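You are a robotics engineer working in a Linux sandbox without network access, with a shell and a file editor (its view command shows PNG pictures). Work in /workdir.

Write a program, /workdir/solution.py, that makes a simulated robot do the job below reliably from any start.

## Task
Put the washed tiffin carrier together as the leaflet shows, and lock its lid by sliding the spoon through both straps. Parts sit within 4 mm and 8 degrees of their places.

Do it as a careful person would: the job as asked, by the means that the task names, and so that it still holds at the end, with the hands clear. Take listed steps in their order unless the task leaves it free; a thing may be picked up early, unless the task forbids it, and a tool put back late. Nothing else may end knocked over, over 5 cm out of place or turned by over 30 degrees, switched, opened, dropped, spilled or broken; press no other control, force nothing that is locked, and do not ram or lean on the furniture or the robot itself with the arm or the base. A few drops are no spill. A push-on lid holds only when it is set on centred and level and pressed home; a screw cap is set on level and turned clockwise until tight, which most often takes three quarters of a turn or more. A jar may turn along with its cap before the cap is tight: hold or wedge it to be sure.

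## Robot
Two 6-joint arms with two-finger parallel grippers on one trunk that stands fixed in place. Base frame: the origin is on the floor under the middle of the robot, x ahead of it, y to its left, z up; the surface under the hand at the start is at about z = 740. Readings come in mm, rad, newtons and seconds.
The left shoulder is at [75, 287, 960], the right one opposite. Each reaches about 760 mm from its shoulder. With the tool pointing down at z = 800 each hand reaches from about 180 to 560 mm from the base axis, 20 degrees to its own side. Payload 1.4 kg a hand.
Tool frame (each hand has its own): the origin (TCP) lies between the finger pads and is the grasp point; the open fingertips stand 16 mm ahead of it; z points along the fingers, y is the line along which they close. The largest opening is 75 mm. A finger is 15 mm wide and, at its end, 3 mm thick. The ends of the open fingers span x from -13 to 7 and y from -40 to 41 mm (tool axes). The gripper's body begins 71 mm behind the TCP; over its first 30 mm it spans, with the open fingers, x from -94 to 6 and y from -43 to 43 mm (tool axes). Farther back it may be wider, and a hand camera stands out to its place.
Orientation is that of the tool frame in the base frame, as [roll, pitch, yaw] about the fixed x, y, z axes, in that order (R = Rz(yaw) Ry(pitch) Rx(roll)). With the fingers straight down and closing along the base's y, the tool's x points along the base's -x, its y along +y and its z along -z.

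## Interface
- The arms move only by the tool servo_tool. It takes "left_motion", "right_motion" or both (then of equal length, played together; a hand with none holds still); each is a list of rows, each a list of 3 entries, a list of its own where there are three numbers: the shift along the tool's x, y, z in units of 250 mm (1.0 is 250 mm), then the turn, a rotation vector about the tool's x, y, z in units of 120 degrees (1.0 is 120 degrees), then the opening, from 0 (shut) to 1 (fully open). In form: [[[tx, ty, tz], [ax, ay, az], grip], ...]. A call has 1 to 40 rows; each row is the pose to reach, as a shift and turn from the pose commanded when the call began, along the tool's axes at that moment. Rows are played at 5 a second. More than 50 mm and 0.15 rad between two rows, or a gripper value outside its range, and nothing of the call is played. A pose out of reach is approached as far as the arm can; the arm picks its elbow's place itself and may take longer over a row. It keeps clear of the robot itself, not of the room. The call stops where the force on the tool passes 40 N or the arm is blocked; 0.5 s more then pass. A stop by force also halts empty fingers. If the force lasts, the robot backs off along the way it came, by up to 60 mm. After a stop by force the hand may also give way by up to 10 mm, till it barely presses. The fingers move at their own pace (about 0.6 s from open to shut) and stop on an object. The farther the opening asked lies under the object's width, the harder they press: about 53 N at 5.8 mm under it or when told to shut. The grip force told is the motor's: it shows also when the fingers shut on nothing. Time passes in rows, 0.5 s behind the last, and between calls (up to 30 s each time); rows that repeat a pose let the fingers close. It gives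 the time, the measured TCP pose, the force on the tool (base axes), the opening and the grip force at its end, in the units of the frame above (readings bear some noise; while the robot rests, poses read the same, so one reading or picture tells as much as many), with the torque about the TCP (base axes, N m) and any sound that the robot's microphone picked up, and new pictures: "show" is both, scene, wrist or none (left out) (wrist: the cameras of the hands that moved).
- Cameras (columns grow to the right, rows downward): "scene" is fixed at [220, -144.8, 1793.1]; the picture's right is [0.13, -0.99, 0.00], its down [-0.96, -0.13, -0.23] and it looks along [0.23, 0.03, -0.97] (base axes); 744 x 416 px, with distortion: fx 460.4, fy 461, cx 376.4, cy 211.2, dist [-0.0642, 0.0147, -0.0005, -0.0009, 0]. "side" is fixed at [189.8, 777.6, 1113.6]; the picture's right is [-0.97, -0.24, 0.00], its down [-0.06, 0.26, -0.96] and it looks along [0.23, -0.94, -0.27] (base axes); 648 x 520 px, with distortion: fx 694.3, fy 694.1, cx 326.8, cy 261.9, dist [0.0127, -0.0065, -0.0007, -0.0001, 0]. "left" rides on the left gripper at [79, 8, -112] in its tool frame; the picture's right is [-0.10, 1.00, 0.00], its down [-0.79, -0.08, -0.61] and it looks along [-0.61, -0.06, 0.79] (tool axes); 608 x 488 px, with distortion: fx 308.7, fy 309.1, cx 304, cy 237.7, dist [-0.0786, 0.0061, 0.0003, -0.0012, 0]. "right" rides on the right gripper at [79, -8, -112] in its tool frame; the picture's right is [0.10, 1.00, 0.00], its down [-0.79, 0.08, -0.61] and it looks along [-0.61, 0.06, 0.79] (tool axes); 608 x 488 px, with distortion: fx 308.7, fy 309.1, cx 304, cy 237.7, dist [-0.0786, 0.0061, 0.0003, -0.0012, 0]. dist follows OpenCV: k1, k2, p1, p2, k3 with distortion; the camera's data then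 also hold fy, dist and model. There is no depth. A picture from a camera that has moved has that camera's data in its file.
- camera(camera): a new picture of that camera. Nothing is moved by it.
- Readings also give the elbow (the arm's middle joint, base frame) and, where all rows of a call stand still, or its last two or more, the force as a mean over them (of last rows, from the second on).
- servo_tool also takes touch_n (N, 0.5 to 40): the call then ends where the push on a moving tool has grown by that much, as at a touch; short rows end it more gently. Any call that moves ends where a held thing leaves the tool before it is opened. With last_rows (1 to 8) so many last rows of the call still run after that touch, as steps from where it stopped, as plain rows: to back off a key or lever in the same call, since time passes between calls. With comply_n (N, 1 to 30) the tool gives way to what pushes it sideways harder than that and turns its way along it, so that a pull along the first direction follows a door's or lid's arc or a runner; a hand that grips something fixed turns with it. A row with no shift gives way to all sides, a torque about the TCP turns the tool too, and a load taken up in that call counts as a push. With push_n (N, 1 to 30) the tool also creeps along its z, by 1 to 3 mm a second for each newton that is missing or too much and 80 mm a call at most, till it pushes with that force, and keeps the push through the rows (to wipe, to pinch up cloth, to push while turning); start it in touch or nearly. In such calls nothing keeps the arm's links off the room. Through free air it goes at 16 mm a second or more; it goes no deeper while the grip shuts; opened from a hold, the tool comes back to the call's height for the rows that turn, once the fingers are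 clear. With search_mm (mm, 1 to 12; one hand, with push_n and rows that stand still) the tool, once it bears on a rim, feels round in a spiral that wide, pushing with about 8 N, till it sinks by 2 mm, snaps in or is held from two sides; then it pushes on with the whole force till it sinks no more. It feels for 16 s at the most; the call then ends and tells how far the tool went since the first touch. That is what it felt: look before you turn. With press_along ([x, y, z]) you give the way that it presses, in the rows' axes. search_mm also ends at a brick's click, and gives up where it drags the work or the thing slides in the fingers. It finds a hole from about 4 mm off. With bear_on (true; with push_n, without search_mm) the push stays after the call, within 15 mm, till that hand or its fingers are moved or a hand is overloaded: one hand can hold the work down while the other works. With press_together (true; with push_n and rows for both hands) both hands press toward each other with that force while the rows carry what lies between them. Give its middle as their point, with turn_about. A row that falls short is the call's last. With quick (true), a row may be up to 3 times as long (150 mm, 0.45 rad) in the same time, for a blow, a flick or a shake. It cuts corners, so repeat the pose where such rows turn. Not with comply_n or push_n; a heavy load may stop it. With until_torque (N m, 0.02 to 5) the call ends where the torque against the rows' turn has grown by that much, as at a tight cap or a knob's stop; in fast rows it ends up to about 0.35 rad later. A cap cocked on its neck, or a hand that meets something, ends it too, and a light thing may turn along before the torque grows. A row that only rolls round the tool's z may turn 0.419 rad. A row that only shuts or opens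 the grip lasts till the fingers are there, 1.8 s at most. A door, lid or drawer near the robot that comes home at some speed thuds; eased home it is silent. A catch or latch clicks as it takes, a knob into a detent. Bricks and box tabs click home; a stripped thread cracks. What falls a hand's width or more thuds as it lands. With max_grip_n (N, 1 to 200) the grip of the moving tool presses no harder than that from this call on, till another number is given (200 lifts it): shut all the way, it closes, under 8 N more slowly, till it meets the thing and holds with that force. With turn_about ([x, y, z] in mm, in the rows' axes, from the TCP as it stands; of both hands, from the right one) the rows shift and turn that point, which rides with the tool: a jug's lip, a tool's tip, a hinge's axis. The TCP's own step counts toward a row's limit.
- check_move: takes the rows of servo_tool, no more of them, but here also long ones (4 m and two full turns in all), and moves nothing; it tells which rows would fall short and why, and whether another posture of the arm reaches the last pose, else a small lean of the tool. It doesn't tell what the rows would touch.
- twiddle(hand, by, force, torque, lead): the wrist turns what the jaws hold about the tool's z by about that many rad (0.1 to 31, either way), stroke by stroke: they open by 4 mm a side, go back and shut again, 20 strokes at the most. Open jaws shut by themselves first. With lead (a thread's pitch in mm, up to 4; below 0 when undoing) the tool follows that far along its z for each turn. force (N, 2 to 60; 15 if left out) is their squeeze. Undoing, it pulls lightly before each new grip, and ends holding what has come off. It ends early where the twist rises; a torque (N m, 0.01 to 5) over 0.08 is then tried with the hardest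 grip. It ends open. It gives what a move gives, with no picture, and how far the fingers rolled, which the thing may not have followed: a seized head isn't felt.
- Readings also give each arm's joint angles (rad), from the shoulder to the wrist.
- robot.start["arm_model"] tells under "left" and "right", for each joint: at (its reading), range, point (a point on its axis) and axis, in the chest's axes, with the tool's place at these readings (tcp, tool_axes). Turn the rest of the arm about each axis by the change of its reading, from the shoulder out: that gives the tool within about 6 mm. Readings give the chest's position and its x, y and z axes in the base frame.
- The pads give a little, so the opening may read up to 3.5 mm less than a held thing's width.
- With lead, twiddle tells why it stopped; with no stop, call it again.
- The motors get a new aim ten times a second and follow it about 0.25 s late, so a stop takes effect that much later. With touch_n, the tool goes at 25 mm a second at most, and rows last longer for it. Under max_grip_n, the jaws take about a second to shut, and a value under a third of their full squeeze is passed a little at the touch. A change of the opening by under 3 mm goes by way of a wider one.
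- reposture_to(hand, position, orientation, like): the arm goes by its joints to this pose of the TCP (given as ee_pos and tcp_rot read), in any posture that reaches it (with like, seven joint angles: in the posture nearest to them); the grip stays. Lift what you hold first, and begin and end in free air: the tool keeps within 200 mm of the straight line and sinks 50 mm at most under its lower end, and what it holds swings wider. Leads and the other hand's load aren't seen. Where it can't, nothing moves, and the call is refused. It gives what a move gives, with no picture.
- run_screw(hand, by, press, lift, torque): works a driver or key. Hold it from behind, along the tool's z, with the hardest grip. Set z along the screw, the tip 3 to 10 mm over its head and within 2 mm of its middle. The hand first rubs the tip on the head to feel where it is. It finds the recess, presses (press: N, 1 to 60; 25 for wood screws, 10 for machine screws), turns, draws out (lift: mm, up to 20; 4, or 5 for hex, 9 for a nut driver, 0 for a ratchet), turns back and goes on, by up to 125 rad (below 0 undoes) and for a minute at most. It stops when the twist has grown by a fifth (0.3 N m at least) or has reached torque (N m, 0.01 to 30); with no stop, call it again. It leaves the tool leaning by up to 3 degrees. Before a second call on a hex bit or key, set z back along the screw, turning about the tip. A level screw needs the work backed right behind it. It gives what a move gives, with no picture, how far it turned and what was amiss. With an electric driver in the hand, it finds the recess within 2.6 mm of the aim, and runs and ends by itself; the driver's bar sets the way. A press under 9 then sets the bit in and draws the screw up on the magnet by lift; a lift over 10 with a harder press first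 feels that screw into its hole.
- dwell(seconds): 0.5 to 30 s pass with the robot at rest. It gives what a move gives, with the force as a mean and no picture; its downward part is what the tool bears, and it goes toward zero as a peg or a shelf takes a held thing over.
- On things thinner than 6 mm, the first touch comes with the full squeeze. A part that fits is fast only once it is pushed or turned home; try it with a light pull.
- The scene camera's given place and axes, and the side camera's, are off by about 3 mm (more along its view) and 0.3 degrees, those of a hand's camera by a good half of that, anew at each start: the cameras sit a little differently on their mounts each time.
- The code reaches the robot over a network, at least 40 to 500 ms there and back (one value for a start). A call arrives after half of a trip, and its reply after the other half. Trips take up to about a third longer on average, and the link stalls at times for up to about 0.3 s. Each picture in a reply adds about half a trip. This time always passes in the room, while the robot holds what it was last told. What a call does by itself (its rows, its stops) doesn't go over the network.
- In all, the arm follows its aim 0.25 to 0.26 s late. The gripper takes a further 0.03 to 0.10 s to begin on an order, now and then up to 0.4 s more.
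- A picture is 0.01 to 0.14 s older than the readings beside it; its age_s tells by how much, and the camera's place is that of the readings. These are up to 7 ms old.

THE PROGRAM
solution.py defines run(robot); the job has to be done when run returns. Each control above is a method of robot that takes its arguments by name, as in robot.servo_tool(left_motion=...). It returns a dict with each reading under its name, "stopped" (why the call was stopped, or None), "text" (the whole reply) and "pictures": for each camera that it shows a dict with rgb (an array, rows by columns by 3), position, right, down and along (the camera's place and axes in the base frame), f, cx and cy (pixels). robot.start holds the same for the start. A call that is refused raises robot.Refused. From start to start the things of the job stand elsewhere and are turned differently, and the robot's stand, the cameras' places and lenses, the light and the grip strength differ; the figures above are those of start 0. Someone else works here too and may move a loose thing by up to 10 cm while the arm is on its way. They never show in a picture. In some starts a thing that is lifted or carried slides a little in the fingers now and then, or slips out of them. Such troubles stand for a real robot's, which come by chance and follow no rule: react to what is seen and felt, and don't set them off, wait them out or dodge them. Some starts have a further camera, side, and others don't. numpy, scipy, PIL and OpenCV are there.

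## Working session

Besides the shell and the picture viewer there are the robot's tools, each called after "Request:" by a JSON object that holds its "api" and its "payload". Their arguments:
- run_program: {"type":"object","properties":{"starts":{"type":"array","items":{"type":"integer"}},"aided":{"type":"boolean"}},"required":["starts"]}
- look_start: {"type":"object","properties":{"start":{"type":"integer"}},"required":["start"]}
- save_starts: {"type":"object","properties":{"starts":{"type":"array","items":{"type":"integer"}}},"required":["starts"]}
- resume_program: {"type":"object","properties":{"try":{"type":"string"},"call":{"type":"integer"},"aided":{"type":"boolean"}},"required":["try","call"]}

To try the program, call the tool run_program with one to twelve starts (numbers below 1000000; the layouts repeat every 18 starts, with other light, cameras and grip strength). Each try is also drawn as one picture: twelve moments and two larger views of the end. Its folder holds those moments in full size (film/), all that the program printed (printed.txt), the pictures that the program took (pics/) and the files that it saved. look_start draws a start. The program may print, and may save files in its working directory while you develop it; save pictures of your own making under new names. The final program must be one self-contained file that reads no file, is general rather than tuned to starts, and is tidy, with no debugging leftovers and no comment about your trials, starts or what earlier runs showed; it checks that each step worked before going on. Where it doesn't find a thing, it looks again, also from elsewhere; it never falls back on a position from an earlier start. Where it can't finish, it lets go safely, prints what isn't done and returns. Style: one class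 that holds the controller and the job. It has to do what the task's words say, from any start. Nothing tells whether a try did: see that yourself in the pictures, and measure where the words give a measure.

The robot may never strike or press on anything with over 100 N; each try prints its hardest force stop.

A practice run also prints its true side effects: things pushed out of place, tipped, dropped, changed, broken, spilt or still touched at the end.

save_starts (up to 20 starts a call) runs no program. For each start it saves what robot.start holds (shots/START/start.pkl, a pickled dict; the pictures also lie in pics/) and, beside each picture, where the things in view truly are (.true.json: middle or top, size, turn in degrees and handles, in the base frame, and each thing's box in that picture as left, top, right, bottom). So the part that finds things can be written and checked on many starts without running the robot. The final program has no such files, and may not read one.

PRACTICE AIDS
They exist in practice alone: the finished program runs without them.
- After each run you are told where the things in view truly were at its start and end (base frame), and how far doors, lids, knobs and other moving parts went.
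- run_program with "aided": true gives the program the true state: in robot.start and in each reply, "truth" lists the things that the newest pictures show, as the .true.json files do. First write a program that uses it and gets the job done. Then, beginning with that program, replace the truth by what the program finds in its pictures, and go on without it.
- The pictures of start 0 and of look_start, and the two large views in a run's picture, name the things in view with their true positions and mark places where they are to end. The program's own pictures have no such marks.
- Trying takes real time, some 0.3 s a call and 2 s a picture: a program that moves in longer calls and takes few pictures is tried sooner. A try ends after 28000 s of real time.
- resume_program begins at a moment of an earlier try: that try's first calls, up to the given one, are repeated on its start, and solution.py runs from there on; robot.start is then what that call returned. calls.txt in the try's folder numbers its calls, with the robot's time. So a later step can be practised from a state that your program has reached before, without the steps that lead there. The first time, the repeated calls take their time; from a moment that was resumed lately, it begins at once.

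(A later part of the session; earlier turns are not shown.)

```bash
cd /workdir && cat src/g_job.py
```

```text
# ---------------------------------------------------------------- the robot and its job

PARKED = np.array([1.3, -0.3, 1.9, 1.3, 0.0, 0.0])
LOOKOUTS = [(0.6, 330), (0.0, 220), (0.0, 330), (0.7, 220), (-0.4, 330), (-0.5, 220)]  # rad inward, mm of reach
GEAR_PLAY = 0.0025  # rad
STIFFNESS = np.array([80, 80, 80, 10, 10, 10]) * 1000.0  # N mm per rad
STATION = np.array([425.0, -20.0])  # both arms reach well over a frame that stands here
FULL_OPENING = 75.0

# Standard deviations of a pose (mm, rad): of a part just found, just pushed, just grasped, and sliding in the fingers.
FOUND = (6, 6, 0.3, 0.003, 0.003, 0.1)
BY_REST = (8, 8, 6, 0.05, 0.05, 0.1)
RELEASED = (1.5, 1.5, 1, 0.015, 0.015, 0.03)
UNSETTLED = (6, 6, 6, 0.12, 0.12, 0.15)
PUSHED = (3, 3, 0.05, 0.001, 0.001, 0.04)
SHAKEN = (0.8, 0.8, 0, 0, 0, 0.008)
GRASPED = (2, 2.5, 2, 0.06, 0.06, 0.08)
SLID = (1.5, 0.4, 1.5, 0.015, 0.04, 0.015)

# How nearly a pose has to be met (mm, rad): by the fingers, by a part on its way and as it lands,
# by ears on the straps, by the spoon's tip before a slot and on its way in, and by its shaft in both slots.
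FOR_FINGERS = np.array([1.5, 1.0, 1.5, 0.02, 0.03, 0.03])
FOR_PART = np.array([0.8, 0.8, 2.0, 0.025, 0.025, 0.03])
FOR_LANDING = np.array([0.7, 0.7, 1.1, 0.02, 0.02, 0.03])
FOR_EARS = np.array([0.5, 1.2, 2.0, 0.03, 0.02, 0.02])
FOR_TIP = np.array([2.5, 1.0, 0.5, 0.06, 0.01, 0.012])
FOR_THRUST = np.array([2.0, 1.5, 0.4, 0.1, 0.04, 0.03])
FOR_SHAFT = np.array([0.9, 3.0, 3.0, 0.1, 0.04, 0.04])


class TiffinPacker:
    """Keeps a belief of where arms, cameras and parts truly are, moves by it, and puts the carrier together.

    A step that does not work out raises RuntimeError; the part is then looked for and tried again.
    """

    def __init__(self, robot):
        self.robot, self.reading = robot, robot.start
        self.joints = {hand: inverse(hand, self.read_tool(hand)) for hand in HANDS}
        self.commands = dict(self.joints)
        self.past_headings = {hand: self.joints[hand][0] for hand in HANDS}
        self.leads = {hand: np.array([DEAD_BAND, DEAD_BAND]) for hand in HANDS}
        self.openings = {hand: self.reading[hand + "_grip_width"] for hand in HANDS}
        self.off_centres = {hand: [] for hand in HANDS}  # how far aside each camera has seen its fingers meet
        self.jolted = set()

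        pictures = robot.start["pictures"]
        self.gains = {camera: colour_gains(pictures[camera]) for camera in ("scene", *HANDS)}
        self.poses = {hand + " camera": inv(self.read_tool(hand)) @ camera_pose(pictures[hand]) for hand in HANDS}
        self.poses["scene camera"] = camera_pose(pictures["scene"])
        self.parents = {"left camera": "left", "right camera": "right", "scene camera": None}
        doubts = {"left": ARM_DOUBT, "right": ARM_DOUBT, "scene camera": [3, 3, 5, 0.006, 0.006, 0.006],
                  **{name: np.zeros(6) for name in ("left camera", "right camera", *SHAPES)}}
        ends = np.cumsum([len(doubt) for doubt in doubts.values()])
        self.slots = {name: slice(end - len(doubt), end) for (name, doubt), end in zip(doubts.items(), ends)}
        self.errors = np.zeros(ends[-1])
        self.doubt = np.diag(np.concatenate(list(doubts.values())) ** 2)
        self.table = self.bare = np.zeros(GRID.shape[:2], bool)
        self.clutter = self.rest = np.zeros((0, 3))
        self.clear_opening = FULL_OPENING
        self.done, self.tried, self.alarms, self.gone = [], [], [], set()

    # ------------------------------------------------------------ the belief

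    def read_tool(self, hand):
        axes = Rotation.from_euler("xyz", self.reading[hand + "_tcp_rot"]).as_matrix()
        return pose(self.reading[hand + "_ee_pos"], axes)

    def note(self, reading):
        """Takes in where the joints have got to; the first, which bears no weight, coasts on within its play."""
        self.reading = reading
        for hand in HANDS:
            joints = self.joints[hand] = inverse(hand, self.read_tool(hand))
            turned = np.clip(joints[0] - self.past_headings[hand], -GEAR_PLAY, GEAR_PLAY)
            self.past_headings[hand] = joints[0] - turned
            joints[0] += 0.4 * turned

    def locate(self, name, errors):
        """The pose of a hand, camera or part in the base frame, and its twist for each of the errors."""
        if name is None:
            return np.eye(4), np.zeros((6, len(errors)))
        slot = self.slots[name]
        parent, motion = self.locate(self.parents.get(name), errors)
        if name in HANDS:
            motion[:, slot] = error_twists(name, self.joints[name])
            return true_tool(name, self.joints[name], errors[slot]), motion
        where = parent @ self.poses[name] @ nudge(errors[slot])
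        motion[:, slot] = twists(where)
        return where, motion

    def where(self, name):
        return self.locate(name, self.errors)[0]

    def in_frame(self, name):
        return inv(self.where("frame")) @ self.where(name)

    def known(self):
        return [name for name in SHAPES if name in self.poses]

    def with_contents(self, name):
        return [name, *(other for other in self.known() if self.parents[other] == name)]

    def top(self):
        """What the frame looks like from above: its topmost tin or the lid, once it holds any."""
        return next((name for name in reversed(self.done) if name in EAR_UNDERSIDE), "frame")

    def load(self, hand):
        return next((name for name in self.known() if self.parents[name] == hand), None)

    def transform(self, slot, rows):
        """Replaces some errors by the given linear blend of all errors."""
        self.errors[slot] = rows @ self.errors
        self.doubt[slot] = rows @ self.doubt
        self.doubt[:, slot] = self.doubt @ rows.T

    def loosen(self, name, spread, pivot=None):
        """Allows for a part having moved, by a spread that is given in the axes of the pivot."""
        effect = inv(twists(self.where(name))) @ twists(self.where(pivot or name)) * spread
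        self.doubt[self.slots[name], self.slots[name]] += effect @ effect.T

    def jostle(self):
        """Allows for the frame having been pushed, and its tins within their play."""
        self.loosen("frame", PUSHED)
        for name in self.done:
            self.loosen(name, SHAKEN)

    def assume(self, name, where, spread, parent=None):
        self.poses[name], self.parents[name] = where, parent
        self.transform(self.slots[name], np.zeros((6, len(self.errors))))
        self.loosen(name, spread)

    def attach(self, name, parent, spin=0.0):
        """From now on a part moves with a hand, with the frame or with nothing; spin renames its axes."""
        (where, motion), (base, base_motion) = self.locate(name, self.errors), self.locate(parent, self.errors)
        where = where @ turn(z=spin)
        self.transform(self.slots[name], inv(twists(where)) @ (motion - base_motion))
        self.errors[self.slots[name]] = 0
        self.poses[name], self.parents[name] = inv(base) @ where, parent

    def snapshot(self):
        return dict(self.poses), dict(self.parents), self.errors.copy(), self.doubt.copy()

    def restore(self, snapshot):
        self.poses, self.parents, self.errors, self.doubt = (item.copy() for item in snapshot)

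    # ------------------------------------------------------------ seeing

    def picture(self, camera):
        self.note(self.robot.dwell(seconds=0.5))
        return balanced(self.robot.camera(camera=camera)["pictures"][camera], self.gains[camera])

    def screens(self, camera, errors):
        """The pieces of the robot that may be in a camera's way, with their poses in its axes."""
        eye, screens = self.locate(camera + " camera", errors)[0], []
        for hand in HANDS:
            screens += hand_screens(self.locate(hand, errors)[0], self.reading[hand + "_grip_width"])
            if camera == "scene":
                screens += arm_screens(hand, self.joints[hand])
        return [(shape, inv(eye) @ place) for shape, place in screens]

    def shows(self, camera, picture, points):
        """Tells which points lie within a picture and not behind the robot."""
        ahead = carry(inv(self.where(camera + " camera")), points).reshape(-1, 3)
        screened = cast(self.screens(camera, self.errors), ahead / ahead[:, 2:])[3] >= 0
        return (in_picture(picture, project(picture, ahead)) & ~screened).reshape(points.shape[:-1])

    def in_view(self, camera, picture, name):
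        return self.shows(camera, picture, self.points_of(name)).mean() > 0.7

    def expect(self, camera, picture, errors):
        """The edges that a picture should show, and by how many pixels each of the errors moves them."""
        eye, eye_motion = self.locate(camera + " camera", errors)
        places, motions = zip(*(self.locate(name, errors) for name in self.known()))
        bodies = [(SHAPES[name], inv(eye) @ place) for name, place in zip(self.known(), places)]
        edges = visible_edges(picture, bodies, self.screens(camera, errors))
        pull = edges.pull @ eye[:3, :3].T
        wrench = np.c_[pull, np.cross(carry(eye, edges.middle), pull)]
        return edges, np.einsum("ni,nij->nj", wrench, (np.array(motions) - eye_motion)[edges.owner])

    def fit(self, camera, picture, wanted=()):
        """If a picture shows the wanted parts, corrects the belief by it and gives the support of each part seen."""
        names = self.known()
        if not names:
            return {}
        values, vectors = np.linalg.eigh(self.doubt)
        root, z = vectors * np.sqrt(np.maximum(values, 0)), np.zeros(len(values))
        spread = None
        for share in (1.0, 0.6, 0.0, 0.0):
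            edges, design = self.expect(camera, picture, self.errors + root @ z)
            if len(design) < 12:
                return {}
            design = design @ root
            own = edges.owner == np.arange(len(names))[:, None]
            spread = spread or max(np.percentile(norm(design[rows], axis=1), 85) for rows in own if rows.any())
            wide = np.clip(spread * share, 1.5, 18)
            offsets, merits = edge_candidates(picture, edges, int(2.7 * wide))
            blur = np.hypot(0.9, 0.3 * norm(edges.pull, axis=1, keepdims=True))
            design, offsets = design / blur, offsets / blur
            weights = 0.5 * np.minimum(1, norm(edges.along, axis=1) / 8)
            weights *= np.minimum(1, 50 / (own @ weights + 1e-9))[edges.owner]
            some = slice(None, None, len(design) // 400 + 1 if share else 1)
            tries, finest = (int(25 * wide), 1.2) if share else (1, 0.8)
            z, trust = match_edges(design[some], offsets[some], merits[some], weights[some], z, tries,
                                   np.geomspace(0.8 + 0.4 * wide, finest, 3))
        stack = np.isin(names, ["frame", *self.done])
        own[stack] = own[stack].any(0) & (edges.radius > 53 * bool(self.done))
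        supports = np.array([support(trust[rows], edges.radius[rows], name != "frame" and not self.parents[name])
                             for name, rows in zip(names, own)])
        if self.parents.get("spoon"):
            supports[names.index("spoon")] += 0.08  # from close by, many of its edges run pink on pink
        seen = supports > SEEN
        if not seen.any() or not all(seen[names.index(name)] for name in wanted):
            return {}
        gone = {name for name, rows in zip(names, own) if rows.sum() >= 20 and trust[rows].mean() < GONE}
        self.gone = (self.gone | gone) - set(itertools.compress(names, seen))
        some = seen[edges.owner]
        z, trust = match_edges(design[some], offsets[some], merits[some], weights[some], z, 1, [0.8])
        stiffness = (design[some].T * trust * weights[some]) @ design[some] / 0.8 ** 2 + np.eye(len(z))
        self.errors, self.doubt = self.errors + root @ z, root @ inv(stiffness) @ root.T
        for name in names:
            self.attach(name, self.parents[name])
            self.loosen(name, (0.1, 0.1, 0.03, 3e-4, 3e-4, 1e-3))
        return {name: share for name, share in zip(names, supports) if share > SEEN}

    def look(self, camera, *wanted, picture=None):
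        """Tells whether the wanted parts are seen about where they should be, or else pushed or slid down."""
        picture, before = picture or self.picture(camera), self.snapshot()
        held = [name for name in wanted if self.parents[name] in HANDS]
        best, outcome = 0, before
        for slack, slid in [(0, 0), (1, 0), (1.5, 0)] + [(1, 10), (1, 20), (1, 30), (1, 40)] * bool(held):
            for name in wanted:
                if name in held:
                    self.poses[name] = shift(*-slid * self.where(self.parents[name])[2, :3]) @ self.poses[name]
                    self.loosen(name, 4 * slack * np.array(SLID), self.parents[name])
                else:
                    self.loosen(name, slack * np.array(FOUND if name == "frame" else UNSETTLED))
            seen = self.fit(camera, picture, wanted)
            share = min(seen.get(name, 0) for name in held or wanted)
            if share > best + 0.1:
                best, outcome = share, self.snapshot()
            if best > (LIKELY if held else 0):
                break
            self.restore(before)
        self.restore(outcome)
        return best > 0

    def sight(self, hand, name):
        """Finds a standing part again, and tells whether the hand's camera did so without any arm moving."""
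        picture = self.picture(hand)
        if self.look(hand, name, picture=picture) or self.search(hand, picture, [name]):
            return True
        self.find([name])
        return False

    def check_table(self):
        """Makes sure that no standing part has left its place, as far as the cameras see past the arms."""
        self.fit("scene", self.picture("scene"))
        for name in sorted(self.gone):
            if not self.parents[name] and self.alarms.count(name) < 2:
                self.alarms.append(name)
                raise RuntimeError(f"the {name} is not where it was")

    def search(self, camera, picture, names):
        """Looks all over a picture for parts that stand on the table; gives the names of those it finds."""
        seen = self.fit(camera, picture)
        taken = [name for name in seen if name not in names and not self.parents[name]]
        eye, maps = self.where(camera + " camera"), paint_maps(picture)
        table = GRID[self.table | table_cells(wood_cells(picture, eye, maps))]

        def free(name, places):
            for other in taken:
                places = places[norm(places[:, :2] - self.where(other)[:2, 3], axis=1) > CORES[name] + CORES[other]]
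            return places

        def guesses(name):
            shown = self.top() if name == "frame" else name
            rise = SEATS[shown] if shown != name else 0
            places = free(name, table) + (0, 0, REST_HEIGHT if name == "spoon" else rise)
            return [(score, name, shift(z=-rise) @ where) for score, where in spot(picture, eye, maps, shown, places)]
< truncated lines 280-667 >
...not None)
        if tolerance is not None:
            self.settle(hand, tool, goal @ spot_on, tolerance)

    def set_down(self, name, plan):
        """Stands a held part on the table."""
        hand = plan.hand
        goal = shift(z=max(0, TABLE + 2 - carry(plan.goal @ plan.hold, FINGERTIPS)[:, 2].min())) @ plan.goal
        self.come_over(hand, goal @ plan.hold, 60)
        self.loosen(name, SLID, hand)
        self.look(hand, name)
        self.check_table()
        self.put(hand, name, shift(z=5) @ goal, 2 * FOR_PART)
        self.put(hand, name, shift(z=-2) @ goal)
        self.grip(hand, self.clear_opening)
        where = self.where(name)
        self.assume(name, on_table(name, *where[:2, 3], yaw_of(where)), FOUND)
        self.rise(hand, 70)
        self.sight(hand, name)

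    def middles(self, name):
        """What a part has to be centred on: the frame, and the tin too if it lies loose in one."""
        others = ["frame", self.top()] if name in INSERTS else ["frame"]
        return np.array([self.in_frame(other)[:2, 3] for other in others])

    def seat(self, name, x=0.0, y=0.0, z=0.0):
        return self.where("frame") @ shift(*self.middles(name).mean(0) + (x, y), SEATS[name] + z)

    def height(self, name):
        return self.in_frame(name)[2, 3] - SEATS[name]

    def thread(self, hand, name):
        """Brings both ears of a held tin or lid down over the straps."""
        ears, touch = shift(z=EAR_UNDERSIDE[name]), STRAP_TOP - EAR_UNDERSIDE[name] - SEATS[name]
        for aside in (0, 0, 1.2, -1.2):
            self.put(hand, name, self.seat(name, z=touch + 6), 2 * FOR_EARS, ears)
            self.check_hold(hand, name, "frame")
            self.put(hand, name, self.seat(name, aside, z=touch + 3), FOR_EARS, ears)
            self.put(hand, name, self.seat(name, aside, z=touch - 7))
            self.jostle()
            self.check_hold(hand, name, "frame")
            if self.height(name) + STRAP_OUTSIDE * abs(self.in_frame(name)[2, 0]) < touch - 2:
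                return
        raise RuntimeError(f"the ears of the {name} do not go over the straps")

    def centre(self, hand, name, height, tolerance):
        """Brings a held part to some height over its seat, after a look from just above that."""
        self.put(hand, name, self.seat(name, z=height + 4), 1.5 * tolerance)
        self.jostle()
        self.loosen(name, SLID, hand)
        self.fit(hand, self.picture(hand))
        self.put(hand, name, self.seat(name, z=height), tolerance)

    def lower(self, hand, name):
        """Lowers a held part between the straps; one without ears is not pressed down, which would make it skid."""
        self.come_over(hand, self.seat(name) @ inv(self.poses[name]), STRAP_TOP + 20 - SEATS[name])
        self.check_hold(hand, name, "frame")
        self.put(hand, name, self.seat(name, z=STRAP_TOP + 8 - SEATS[name]), 3 * FOR_PART)
        if name in EAR_UNDERSIDE:
            self.thread(hand, name)
        if self.height(name) > 55:
            self.centre(hand, name, 45, FOR_PART)
        if name in INSERTS:
            self.centre(hand, name, 1.3, FOR_LANDING)
            return
        if self.height(name) > 18:
            self.centre(hand, name, 8, FOR_PART)
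        for x, y in ((0, 0), (0, 2.5), (0, -2.5), (2, 0), (-2, 0)):
            self.put(hand, name, self.seat(name, x, y, -3))
            if self.height(name) < 1.8:
                break

    def stand_by(self, helper, hand):
        """Brings the free hand's camera to where it sees both slots from the side."""
        slots = self.seat("spoon", 25)
        tools, costs = [], []
        views = itertools.product(range(-150, 151, 15), (15, 22, 30), (230, 255, 280), (30, 40, 50, 60))
        for bearing, rise, distance, tilt in views:
            eye = rings([distance * np.cos(rise * DEG)], distance * np.sin(rise * DEG), [bearing])[0]
            tools.append(slots @ pose(eye) @ pointing((bearing + 180) * DEG, tilt * DEG) @ shift(-79, 0, 112))
            costs.append(((abs(bearing) - 95) / 25) ** 2 + rise / 15 + distance / 60 + max(66 - rise - tilt, 0))
        postures = self.joints_for(helper, np.array(tools))
        others = [carry(self.seat("spoon", x) @ inv(self.poses["spoon"]), HAND_BULK) for x in (0, 80, SPOON_START)]
        obstacles = np.concatenate([self.obstacles(), *others])
        for k in np.argsort(costs + strain(postures)):
            if (leeway(postures[k]) > 0 and room(tools[k], postures[k, 5], FULL_OPENING, obstacles) > 18
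                    and trunk_slack(helper, postures[k], FULL_OPENING) > 14):
                self.openings[helper] = FULL_OPENING
                self.doubt[self.slots[helper], self.slots[helper]] += np.diag(0.4 * ARM_DOUBT) ** 2
                return self.travel(helper, postures[k], alone=False)
        raise RuntimeError("no place to watch the spoon from")

    def check_spoon(self, hand, helper):
        """Places the spoon by both cameras: its own hand's sees best across, the helper's in height and length."""
        self.jostle()
        self.check_hold(hand, "spoon")
        self.loosen("spoon", (1, 0, 1, 0, 0.02, 0))
        if not self.look(helper, "spoon", "frame"):
            raise RuntimeError("lost sight of the spoon or the frame")

    def locks(self, name):
        """Whether a part is the spoon, and so near a slot that it may only be moved along itself."""
        x, y, _ = self.in_frame(name)[:3, 3]
        return name == "spoon" and abs(x) < SPOON_START - 10 and abs(y) < 25 and abs(self.height(name)) < 15

    def through(self, strap_face):
        """Whether the spoon's tip has passed a strap, and that by its slot."""
        x, y, z = carry(inv(self.in_frame("spoon")), (strap_face, 0, SEATS["spoon"] + SLOT_PLAY))
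        return x > 4 - SPOON_TIP and abs(y) < 6 and abs(z) < 6

    def slide(self, hand, name):
        """Slides the held spoon through the near strap, under the handle and through the far strap."""
        tip, helper = shift(-SPOON_TIP), HANDS[hand == "left"]
        if not self.locks(name):
            self.come_over(hand, self.seat(name, SPOON_START) @ inv(self.poses[name]), 20)
        self.stand_by(helper, hand)
        self.check_spoon(hand, helper)
        for strap_face in (STRAP_OUTSIDE, -STRAP_INSIDE):
            touch, lifts = strap_face + SPOON_TIP, [0, 0, 1.2, -1.2]
            while not self.through(strap_face):
                if not lifts:
                    raise RuntimeError("the spoon does not go into the slot")
                lift = SLOT_PLAY + lifts.pop(0)
                if self.in_frame(name)[0, 3] < touch + 3:
                    self.put(hand, name, self.where(name) @ shift(touch + 12 - self.in_frame(name)[0, 3]))
                self.put(hand, name, self.seat(name, touch + 12, z=lift), 2 * FOR_TIP, tip, 8)
                self.check_spoon(hand, helper)
                self.put(hand, name, self.seat(name, touch + 5, z=lift), FOR_TIP, tip)
                inside = self.seat(name, touch - 8, z=lift)
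                self.settle(hand, inside @ inv(self.poses[name]), inside @ tip, FOR_THRUST, 1)
                self.check_spoon(hand, helper)
        for _ in range(3):
            if abs(self.in_frame(name)[0, 3]) > 1.3:
                self.put(hand, name, self.seat(name, z=1), FOR_SHAFT)
                self.check_spoon(hand, helper)

    def sits(self, name):
        where = self.in_frame(name)
        rise, lean = (3.5, 6 * DEG) if name == "spoon" else (2.4, 2.5 * DEG)
        return (norm(where[:2, 3] - self.middles(name), axis=1).max() < (2.5 if name == "cup" else 3.2)
                and abs(self.height(name)) < rise and lean_of(where) < lean
                and abs(wrap(yaw_of(where), 2 * np.pi / FOLDS[name])) < 6 * DEG)

    def install(self, name):
        """Takes a part from wherever it is to its place in the frame, and tells whether it sits there."""
        if self.with_contents("frame") == ["frame"] and not any(self.station_frame() for _ in range(4)):
            raise RuntimeError("the frame does not stand where it can be filled")
        if self.parents[name] == "frame" and self.inspect(name):
            return True
        if self.parents[name] not in HANDS:
            self.pick(name, self.seats(name))
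        plan = self.route(name, self.seats(name))
        if not plan.direct:
            self.set_down(name, plan)
            return False
        hand = plan.hand
        self.attach(name, hand, yaw_of(self.where("frame")) - yaw_of(plan.goal))
        (self.slide if name == "spoon" else self.lower)(hand, name)
        self.grip(hand, self.clear_opening)
        self.attach(name, "frame")
        self.loosen(name, RELEASED)
        self.jostle()
        self.rise(hand, max(60, TABLE + STRAP_TOP + 25 - self.where(hand)[2, 3]))
        return all(self.look(camera, name) for camera in (HANDS if name == "spoon" else [hand])) and self.sits(name)

    def inspect(self, name):
        """Takes a second look, from both sides, at a part in the frame that did not seem to sit."""
        seen = False
        self.loosen(name, 2 * np.array(RELEASED))
        for hand in HANDS:
            self.view_of(hand, name)
            seen |= self.look(hand, name)
        if not seen:
            self.attach(name, None)
            raise RuntimeError(f"the {name} is not seen in the frame")
        return self.sits(name)

    def move_to(self, name, goals):
        if self.parents[name] not in HANDS:
            self.pick(name, goals)
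        self.set_down(name, self.route(name, goals))

    def station_frame(self):
        """Tells whether the frame stands free, in reach of both arms and in line with the spoon; else sees to it."""
        efforts = {name: self.effort(name) for name in ORDER[:-1] if self.parents[name] is None}
        in_way = {name: ndimage.distance_transform_edt(~footprint(self.points_of(name)), CELL) < 76 for name in efforts}
        frame, spoon = self.where("frame"), self.where("spoon")
        by_bowl = np.min([norm(GRID - carry(spoon, (x, 0, 0)), axis=2) for x in (100, 160)], 0) < 130
        cost = ((norm(GRID[..., :2] - STATION, axis=2) / 45) ** 2 + 8 * by_bowl
                + sum(in_way[name] * (1.3 + effort / 10) for name, effort in efforts.items()))
        room_cost = cost + 100 * (self.elbow_room("frame", *efforts) < 70)
        bowl_side = np.pi / 2 * np.sign(spoon[1, 0])
        here = np.unravel_index(norm(GRID - frame[:3, 3], axis=2).argmin(), cost.shape)
        good = (not self.parents["frame"] and cost[here] < room_cost.min() + 2.5
                and abs(wrap(yaw_of(frame) - bowl_side, np.pi)) < 35 * DEG)
        cell = here if good else np.unravel_index(ndimage.maximum_filter(room_cost, 3).argmin(), cost.shape)
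        station = GRID[cell][:2]
        if not self.parents["frame"]:
            hemmed = self.hemmed_in(on_table("frame", *station, yaw_of(frame) if good else bowl_side), efforts)
            to_clear = [name for name in efforts if in_way[name][cell] or name in hemmed]
            if to_clear or not good:
                for name in [*filter(None, map(self.load, HANDS)), *to_clear]:
                    self.move_to(name, self.spare_places(name, station))
        if not good:
            goals = [(on_table("frame", *station, side + off * DEG), (off / 15) ** 2)
                     for side in (bowl_side, -bowl_side) for off in range(-30, 31, 10)]
            self.move_to("frame", [(goal, shift(z=40) @ goal, dislike) for goal, dislike in goals])
        elif np.cos(yaw_of(frame) - bowl_side) < 0:
            self.attach("frame", None, np.pi)
        return good

    def back_off(self, hand):
        """Brings a hand, with what it holds, into free air; gives the name of a part that it has lost."""
        name = self.load(hand)
        self.grip(hand, self.openings[hand])
        lost = name if self.is_empty(hand) else None
        if lost:
            self.attach(name, None)
        elif name:
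            self.loosen(name, SLID, hand)
            self.look(hand, name)
            if self.locks(name):
                self.put(hand, name, self.where(name) @ shift(SPOON_START - self.in_frame(name)[0, 3]))
        if not self.load(hand):
            self.grip(hand, max(self.openings[hand], self.clear_opening))
        lowest = self.where(self.load(hand) or hand)[2, 3]
        self.rise(hand, TABLE + STRAP_TOP + 20 - lowest)
        return lost

    def recover(self):
        """After a mishap: lifts the hands clear and finds out where everything is."""
        for hand in HANDS:
            if not self.is_parked(hand):
                lost = self.back_off(hand)
                if lost in ORDER and norm(self.in_frame(lost)[:2, 3]) < 30:
                    self.assume(lost, shift(z=SEATS[lost]) @ turn(z=yaw_of(self.in_frame(lost))), UNSETTLED, "frame")
                    if not self.look(hand, lost):
                        self.attach(lost, None)
        self.take_stock()

    def take_stock(self):
        """Checks that the standing parts are where they are believed to be, and finds those that are not."""
        self.park(*HANDS)
        picture = self.picture("scene")
        seen = self.fit("scene", picture)
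        missing = [name for name in self.known() if name not in seen and not self.parents[name]]
        if missing:
            self.find(missing)

    def insist(self, name):
        """Works at one part till it sits."""
        troubles = []
        for _ in range(8):
            try:
                if troubles and troubles[-1]:
                    self.recover()
                if troubles[-2:] == [True, True] and self.parents[name] in HANDS:
                    self.move_to(name, self.spare_places(name))
                if self.install(name):
                    return
                troubles.append(False)
            except (RuntimeError, self.robot.Refused) as trouble:
                print(f"Trying again: {trouble}.")
                troubles.append(True)
        raise RuntimeError(f"the {name} could not be put in its place")

    def let_go(self):
        """Sets down whatever the hands still hold, and takes them out of the way."""
        for hand in HANDS:
            with contextlib.suppress(RuntimeError, self.robot.Refused):
                if not self.is_parked(hand):
                    self.back_off(hand)
                if name := self.load(hand):
                    self.move_to(name, self.spare_places(name))
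                self.park(hand)

    def run(self):
        try:
            self.survey()
            for name in ORDER:
                self.insist(name)
                self.done.append(name)
            self.park(*HANDS)
        except (RuntimeError, self.robot.Refused) as trouble:
            self.let_go()
            print(f"Stopped: {trouble}. Not done: {', '.join(name for name in ORDER if name not in self.done)}.")


def run(robot):
    TiffinPacker(robot).run()
```

```bash
cd /workdir && sed -n 278,670p src/g_job.py
```

```text
            places = free(name, table) + (0, 0, REST_HEIGHT if name == "spoon" else rise)
            return [(score, name, shift(z=-rise) @ where) for score, where in spot(picture, eye, maps, shown, places)]

        for enough in (SURE, LIKELY):
            for _, name, where in sorted((guess for name in names if name not in taken for guess in guesses(name)),
                                         key=lambda guess: -guess[0]):
                if (name not in taken and len(free(name, where[None, :3, 3]))
                        and self.try_out(camera, picture, name, where, enough)):
                    taken.append(name)
        return [name for name in names if name in taken]

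    def try_out(self, camera, picture, name, where, enough):
        """Keeps a guess at a part's pose if the picture bears it out well enough."""
        before, spread = self.snapshot(), FOUND
        if name == "frame" and name in self.poses and where[:2, 0] @ self.where(name)[:2, 0] < 0:
            where = where @ turn(z=np.pi)
        if name == "spoon" and len(self.rest):
            if part_gap(carry(inv(where), self.rest), name).min() > 0:
                where = on_table(name, *where[:2, 3], yaw_of(where))
            else:
                where, spread = shift(z=-4) @ where, BY_REST
        self.assume(name, where, spread)
        if (self.fit(camera, picture, [name]).get(name, 0) > enough and self.in_view(camera, picture, name)
                and (name not in TINS or tin_at(picture, self.where(camera + " camera"), self.where(name)) == name)):
            return True
        self.restore(before)
        return False

    def view_of(self, hand, name):
        """Brings a hand's camera to where it looks steeply down on a part, as near as the arm reaches."""
        x, y, z = self.where(name)[:3, 3] - ROOT[hand]
        reach, level = np.clip(np.hypot(x, y) - 75, 260, 430), max(z + 70, TABLE + STRAP_TOP + 40 - ROOT[hand][2])
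        self.travel(hand, looking_down(hand, np.arctan2(y, x), reach, level))

    def look_round(self, hand, lookout, missing=()):
        """Takes a picture from high up and searches it for the parts that are missing or not where they should be.

        Gives the picture, and the parts that it shows.
        """
        inward, reach = lookout
        self.travel(hand, looking_down(hand, inward if hand == "right" else -inward, reach, 40))
        picture = self.picture(hand)
        seen = self.fit(hand, picture)
        astray = {name for name in self.known()
                  if name not in seen and not self.parents[name] and self.in_view(hand, picture, name)}
        found = self.search(hand, picture, sorted({*missing, *astray})) if missing or astray else []
        return picture, {*found, *(name for name in seen if seen[name] > LIKELY)}

    def find(self, names):
        """Finds parts with the scene camera, and what that does not show with the hands' cameras."""
        self.park(*HANDS)
        picture = self.picture("scene")
        missing = set(names) - set(self.search("scene", picture, names))
        for lookout, hand in itertools.product(LOOKOUTS, HANDS):
            if missing:
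                missing -= self.look_round(hand, lookout, missing)[1]
                self.park(hand)
        if missing:
            raise RuntimeError("cannot find: " + ", ".join(sorted(missing)))
        return picture

    def chart(self, camera, picture):
        """The cells where a picture shows wood, those that the parts hide in it, and those that it covers at all."""
        eye, hidden = self.where(camera + " camera"), False
        for points in [carry(self.where("spoon"), SPOON_REST), *map(self.points_of, SHAPES)]:
            hidden |= footprint(eye[:3, 3] + (points - eye[:3, 3]) * (TABLE - eye[2, 3]) / (points[:, 2:] - eye[2, 3]))
        return np.array([wood_cells(picture, eye, paint_maps(picture)), ndimage.binary_dilation(hidden, iterations=2),
                         self.shows(camera, picture, GRID)])

    def survey(self):
        """Finds the parts, the bare table and the things to keep off, and lets each arm learn its errors."""
        charts = wood, hidden, covered = self.chart("scene", self.find(list(SHAPES)))
        for lookout, hand in itertools.product(LOOKOUTS[:4], HANDS):
            workplace = footprint(np.concatenate([self.points_of(name) for name in SHAPES]))
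            if lookout == LOOKOUTS[0] or covered[ndimage.binary_dilation(workplace, iterations=10)].mean() < 0.98:
                picture, seen = self.look_round(hand, lookout)
                if len(seen) > 1:
                    charts |= self.chart(hand, picture) & ~covered
        self.table, self.rest = table_cells(wood), carry(self.where("spoon"), SPOON_REST)
        clear = self.table & (wood | hidden)
        self.bare, self.clutter = clear & ~footprint(self.rest), np.r_[clutter(clear), self.rest]

    # ------------------------------------------------------------ moving

    def send(self, hand, commands):
        """Plays commanded postures as rows."""
        way, before = [self.commands[hand]], self.joints[hand]
        for command in commands:
            move = inv(forward(hand, way[-1])) @ forward(hand, command)
            count = int(max(norm(move[:3, 3]) / 46, norm(rotvec(move)) / 0.14)) + 1
            way += list(np.linspace(way[-1], command, count + 1)[1:])
        grip, trouble = min(1.0, self.openings[hand] / FULL_OPENING), None
        while len(way) > 1 and not trouble:
            rows = [as_row(move, grip) for move in inv(forward(hand, way[0])) @ forward(hand, way[1:41])]
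            self.note(self.robot.servo_tool(**{hand + "_motion": rows}))
            way = way[len(rows):]
            self.commands[hand], trouble = way[0], self.reading["stopped"]
            if "out of reach" in self.reading["text"]:
                self.jolted.add(hand)
                if (abs(way[0] - self.joints[hand]) > DEAD_BAND + 0.035).any():
                    trouble = trouble or "the robot is in its own way"
        kept = np.exp(-abs(self.joints[hand] - before).max() / 0.5)
        wander = self.slots[hand].start + np.arange(18, 24)
        self.transform(wander, kept * np.eye(len(self.errors))[wander])
        self.doubt[wander, wander] += (1 - kept ** 2) * WANDER ** 2
        if trouble:
            self.commands[hand] = self.joints[hand]
            self.jolted.add(hand)
            raise RuntimeError(f"the {hand} hand did not get there: {trouble}")

    def sag(self, hand, joints):
        """How far the weight of what a hand carries pulls each joint from its command."""
        name = self.load(hand)
        if not name:
            return np.zeros(6)
        weight = sum(WEIGHTS[part] for part in self.with_contents(name))
        return weight * levers(*linkage(hand, joints), self.poses[name][:3, 3]) / STIFFNESS

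    def follow(self, hand, way, learn=True):
        """Moves through postures, leading each joint by as much as its friction holds it back.

        In the end the leads are taken back, so that the friction holds each joint still.
        """
        commands, last, sense = [], self.joints[hand], np.zeros(6)
        down, up = self.leads[hand]
        for joints in way:
            moving = abs(joints - last) > np.where(np.sign(joints - last) == sense, 0, 0.0008)
            sense, last = np.where(moving, np.sign(joints - last), sense), np.where(moving, joints, last)
            at_rest = last + (up - down) / 2 - self.sag(hand, last)
            commands.append(at_rest + sense * (up + down) / 2)
        self.send(hand, np.clip(commands + commands[-1:] * 5 + [at_rest], JOINT_LOW, JOINT_HIGH))
        if learn and hand not in self.jolted:
            short = np.clip((way[-1] - self.joints[hand]) * sense, -0.008, 0.008)
            leads = self.leads[hand] + 0.4 * short * np.array([sense < 0, sense > 0])
            self.leads[hand] = np.clip(leads, DEAD_BAND - 0.016, DEAD_BAND + 0.016)

    def resync(self, hand):
        """After a stop it is not known what the arm was last told, so it is told to be where it is."""
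        if hand in self.jolted:
            here = self.read_tool(hand)
            try:
                self.reading = self.robot.reposture_to(hand=hand, position=self.reading[hand + "_ee_pos"],
                                                       orientation=self.reading[hand + "_tcp_rot"],
                                                       like=self.reading[hand + "_joint angles"])
            except self.robot.Refused:
                return
            self.commands[hand] = inverse(hand, here)
            self.jolted.discard(hand)
            self.grip(hand, self.openings[hand])

    def grip(self, hand, opening):
        self.openings[hand] = opening
        self.send(hand, [self.commands[hand]] * 4)

    def joints_for(self, hand, tool):
        return true_inverse(hand, tool, self.errors[self.slots[hand]])

    def glide(self, hand, tool, step=20, learn=True):
        """Moves the tool to a pose in a straight line."""
        start = self.where(hand)
        move = inv(start) @ tool
        way = self.joints_for(hand, np.array([start @ nudge(part * np.r_[move[:3, 3], rotvec(move)])
                                              for part in np.linspace(0, 1, 7)[1:]]))
        if leeway(way).min() < -0.03:
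            raise RuntimeError(f"the {hand} hand does not reach")
        self.follow(hand, paced(hand, [self.joints[hand], *way], step), learn)

    def settle(self, hand, tool, spot_on, tolerance, tries=8):
        """Trims the tool's pose till it is met at a given spot, with as few joints as will do."""
        scale = inv(twists(spot_on)) / tolerance[:, None]
        for _ in range(tries):
            miss = inv(spot_on) @ tool @ inv(self.where(hand)) @ spot_on
            miss = np.r_[miss[:3, 3], rotvec(miss)] / tolerance
            if abs(miss).max() < 1:
                break
            _, points, axes = linkage(hand, self.joints[hand])
            joints = trim(self.joints[hand], scale @ np.c_[np.cross(points, axes), axes].T, miss)
            self.follow(hand, np.linspace(self.joints[hand], joints, 4)[1:], learn=tries > 1)

    def points_of(self, name):
        return carry(self.where(name), OUTLINES[name])

    def obstacles(self, *apart_from):
        ignored = [other for name in apart_from if name for other in self.with_contents(name)]
        points = [self.points_of(name) for name in self.known() if name not in ignored]
        return np.concatenate([TRUNK, self.clutter, *points])

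    def travel(self, hand, joints, alone=True):
        """Goes to a posture by the lowest way that keeps the hand and its load off everything else."""
        other, name = HANDS[hand == "left"], self.load(hand)
        if alone:
            self.park(other)
        self.resync(hand)
        load = name and (name, self.poses[name])
        obstacles = np.r_[self.obstacles(name), carry(self.where(other), HAND_BULK)]
        ways = []
        for level in range(800, 1050, 30):
            postures = raised(hand, self.joints[hand], level) + raised(hand, joints, level)[::-1]
            way = np.r_[[postures[0]], paced(hand, postures, 20)]
            tools = true_tool(hand, way, self.errors[self.slots[hand]])
            gaps = np.array([room(tool, q[5], self.openings[hand], obstacles, load) for tool, q in zip(tools, way)])
            steps = np.arange(len(way))
            wanted = np.minimum(22, np.minimum(gaps[0] + 3 * steps, gaps[-1] + 3 * steps[::-1]) - 2)
            ways.append(((np.maximum(wanted - gaps, 0) ** 2).sum() + level / 10, level, postures))
            if (gaps >= wanted).all():
                break
        self.follow(hand, paced(hand, min(ways)[2], 25 if name else 36))

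    def is_parked(self, hand):
        return abs(self.joints[hand] - PARKED).max() < 0.1

    def park(self, *hands):
        """Takes hands out of the way; one that carries something stays over its side of the table."""
        for hand in hands:
            if self.load(hand):
                self.travel(hand, np.r_[0, raised(hand, self.joints[hand], 960)[-1][1:]], alone=False)
            elif not self.is_parked(hand):
                self.travel(hand, PARKED, alone=False)

    def come_over(self, hand, tool, rise):
        """Travels to above a pose of the tool, or as near to that as the arm reaches."""
        joints = np.clip(self.joints_for(hand, tool), JOINT_LOW, JOINT_HIGH)
        self.travel(hand, raised(hand, joints, forward(hand, joints)[2, 3] + rise)[-1])

    def rise(self, hand, by):
        level = forward(hand, self.joints[hand])[2, 3] + max(by, 5)
        self.follow(hand, paced(hand, raised(hand, self.joints[hand], level), 18))

    # ------------------------------------------------------------ planning

    def seats(self, name):
        """The poses in the frame that a part may be brought to, and how high over them it has to come in."""
        seat = self.where("frame") @ shift(z=SEATS[name])
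        if name == "spoon":
            return [(seat, seat @ shift(SPOON_START, 0, 20), 0)]
        turned = [seat @ turn(z=spin) for spin in np.linspace(0, 2 * np.pi, min(FOLDS[name], 24), endpoint=False)]
        return [(goal, shift(z=STRAP_TOP + 12 - SEATS[name]) @ goal, 0) for goal in turned]

    def plan(self, name, source, goals):
        """The best hand and hold to take a part from a pose, or as it is held, to one of some goals; or None."""
        holder = self.parents[name] if self.parents[name] in HANDS and source is None else None
        options = grasps(name)
        if holder:
            options = SimpleNamespace(holds=inv(self.poses[name])[None], openings=[self.clear_opening], costs=[0])
        ends, entries, costs = map(np.array, zip(*goals))
        obstacles, ranked = self.obstacles(name), []
        for hand in [holder] if holder else HANDS:
            total = costs[:, None] + options.costs + np.maximum(*(
                strain(self.joints_for(hand, poses[:, None] @ options.holds)) for poses in (ends, entries)))
            if not holder:
                total += np.maximum(*(strain(self.joints_for(hand, shift(z=z) @ source @ options.holds))
                                      for z in (0, hover(name) + 5)))
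            ranked += [(total[g, k], hand, g, k) for g, k in np.argwhere(np.isfinite(total))]

        def squeeze(hand, k, start, end):
            tools = np.linspace(start, end, int(norm(end - start) / 25) + 2) @ options.holds[k]
            postures, opening = self.joints_for(hand, tools), options.openings[k]
            gap = min(room(tool, joints[5], opening, obstacles) for tool, joints in zip(tools, postures))
            slack = min(trunk_slack(hand, joints, opening) for joints in postures)
            return (max(14 - gap, 0) / 6) ** 2 + (max(15 - slack, 0) / 3) ** 2 if min(gap, slack) > 1.5 else np.inf

        @functools.cache
        def at_source(hand, k):
            tool = source @ options.holds[k]
            if carry(tool, FINGERTIPS)[:, 2].min() < TABLE - 4:
                return np.inf
            again = sum(np.exp(-norm((earlier - tool) * (50, 50, 50, 1)) / 25) for earlier in self.tried)
            return squeeze(hand, k, source, shift(z=35) @ source) + 2 * again

        best, least = None, 45
        for cost, hand, g, k in sorted(ranked)[:3000]:
            if not holder and cost < least:
                cost += at_source(hand, k)
            if cost < least:
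                cost += squeeze(hand, k, ends[g], entries[g])
            if cost < least:
                best = SimpleNamespace(cost=cost, hand=hand, hold=options.holds[k], opening=options.openings[k],
                                       goal=ends[g], index=g)
                least = cost - 0.2
        return best

    def route(self, name, goals):
        """A plan to one of the goals or, if that is much easier, to a place where the part can be taken anew."""
        source = None if self.parents[name] in HANDS else self.where(name)
        plan = self.plan(name, source, goals)
        if not plan or (plan.cost > 7 and not self.locks(name)):
            onward = [(place, self.plan(name, place[0], goals)) for place in self.spare_places(name)[:36]]
            stopovers = [(goal, entry, cost + plan.cost + 5) for (goal, entry, cost), plan in onward if plan]
            plan = self.plan(name, source, goals + stopovers)
        if not plan:
            raise RuntimeError(f"no way to bring the {name} to its place")
        plan.direct = plan.index < len(goals)
        return plan

    def effort(self, name):
        """How hard it is to take up a standing part."""
        where = self.where(name)
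        plan = self.plan(name, where, [(where, shift(z=40) @ where, 0)])
        return plan.cost if plan else 200

    def hemmed_in(self, stand, efforts):
        """The parts that would take far more effort once the frame has a stand and is filled as far as their turn."""
        before, names = self.snapshot(), []
        self.assume("frame", stand, FOUND)
        for name in efforts:
            if self.effort(name) > efforts[name] + 15:
                names.append(name)
            self.assume(name, shift(z=SEATS[name]), FOUND, "frame")
        self.restore(before)
        return names

    def elbow_room(self, *apart_from):
        """For each cell, the distance to the nearest thing or to the table's edge."""
        free = self.bare.copy()
        for name in self.known():
            if name not in apart_from and self.parents[name] is None:
                free &= ~footprint(self.points_of(name))
        return ndimage.distance_transform_edt(free, CELL)

    def spare_places(self, name, keep_clear=None):
        """Goals on the bare table for a part: roomy ones, near to the part and handy for an arm."""
        spare = self.elbow_room(name) - min(SIZES[name].radius, 64)
        if keep_clear is not None:
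            spare = np.minimum(spare, norm(GRID[..., :2] - keep_clear, axis=2) - 78 - max(SIZES[name].radius, 50))
        reach = np.min([norm(GRID - ROOT[hand], axis=2) for hand in HANDS], 0)
        cost = ((np.maximum(20 - spare, 0) / 10) ** 2 + np.where(spare < 3, np.inf, 0) + ((reach - 420) / 110) ** 4
                + norm(GRID - self.where(name)[:3, 3], axis=2) / 400)
        goals = []
        while cost.min() < 10 and len(goals) < 72:
            place = GRID.reshape(-1, 3)[cost.argmin()]
            for yaw in range(0, 360, 30):
                goal = on_table(name, *place[:2], yaw * DEG)
                goals.append((goal, shift(z=40) @ goal, cost.min()))
            cost[norm(GRID - place, axis=2) < 70] = np.inf
        if not goals:
            raise RuntimeError(f"no room to set the {name} down")
        return goals

    # ------------------------------------------------------------ handling

    def pick(self, name, goals):
        """Takes a part up with a hold that suits one of the goals."""
        for _ in range(5):
            plan, source = self.route(name, goals), self.where(name)
            hand, hold, self.clear_opening = plan.hand, plan.hold, plan.opening
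            self.openings[hand] = max(plan.opening, 50)
            self.tried.append(source @ hold)
            self.come_over(hand, source @ hold, max(70, hover(name) + 20))
            if self.sight(hand, name) and norm((self.where(name) @ hold - source @ hold)[:3, 3] * (1, 1, 3)) < 12:
                break
        else:
            raise RuntimeError(f"the {name} does not stay where it is seen")
        self.check_table()
        aim, closing = hold @ shift(y=-np.median(self.off_centres[hand] or 0)), (source @ hold)[:3, 1]
        self.openings[hand], above = plan.opening, pose(hover(name) * ((0, 0, 1) - closing[2] * closing))
        self.glide(hand, above @ self.where(name) @ aim)
        self.loosen(name, (1, 1, 0, 0, 0, 0.01))
        if not self.look(hand, name):
            raise RuntimeError(f"the {name} has gone")
        tool = self.where(name) @ aim
        self.settle(hand, above @ tool, above @ tool, FOR_FINGERS * (3, 2, 4, 3, 3, 3), 2)
        self.glide(hand, tool, 12)
        self.settle(hand, tool, tool, FOR_FINGERS, 4)
        if norm((self.where(hand) - tool)[:3, 3]) > 6:
            raise RuntimeError(f"the fingers do not get round the {name}")
        self.grip(hand, 0)
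        if self.is_empty(hand):
            raise RuntimeError(f"the fingers have missed the {name}")
        if name == "spoon" and self.reading[hand + "_grip_width"] < plan.opening - 30:
            raise RuntimeError("the spoon has turned on its edge between the fingers")
        lift = STRAP_TOP + 12 - self.in_frame(name)[2, 3] if self.parents[name] == "frame" else 35
        self.attach(name, hand)
        self.loosen(name, GRASPED, hand)
        if not self.locks(name):
            self.rise(hand, lift)
        self.check_hold(hand, name)
        self.off_centres[hand].append(np.clip((self.poses[name] @ hold @ shift(z=8))[1, 3], -4.5, 4.5))

    def is_empty(self, hand):
        return self.reading[hand + "_grip_width"] < 1

    def check_hold(self, hand, name, *others):
        self.loosen(name, SLID, hand)
        if not self.look(hand, name, *others):
            raise RuntimeError(f"lost sight of the {' or the '.join((name, *others))}")

    def put(self, hand, name, goal, tolerance=None, spot_on=np.eye(4), step=14):
        """Moves a held part to a pose in a straight line, and trims it there if a tolerance is given."""
        tool = goal @ inv(self.poses[name])
        self.glide(hand, tool, step, learn=tolerance is not None)
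        if tolerance is not None:
            self.settle(hand, tool, goal @ spot_on, tolerance)
```

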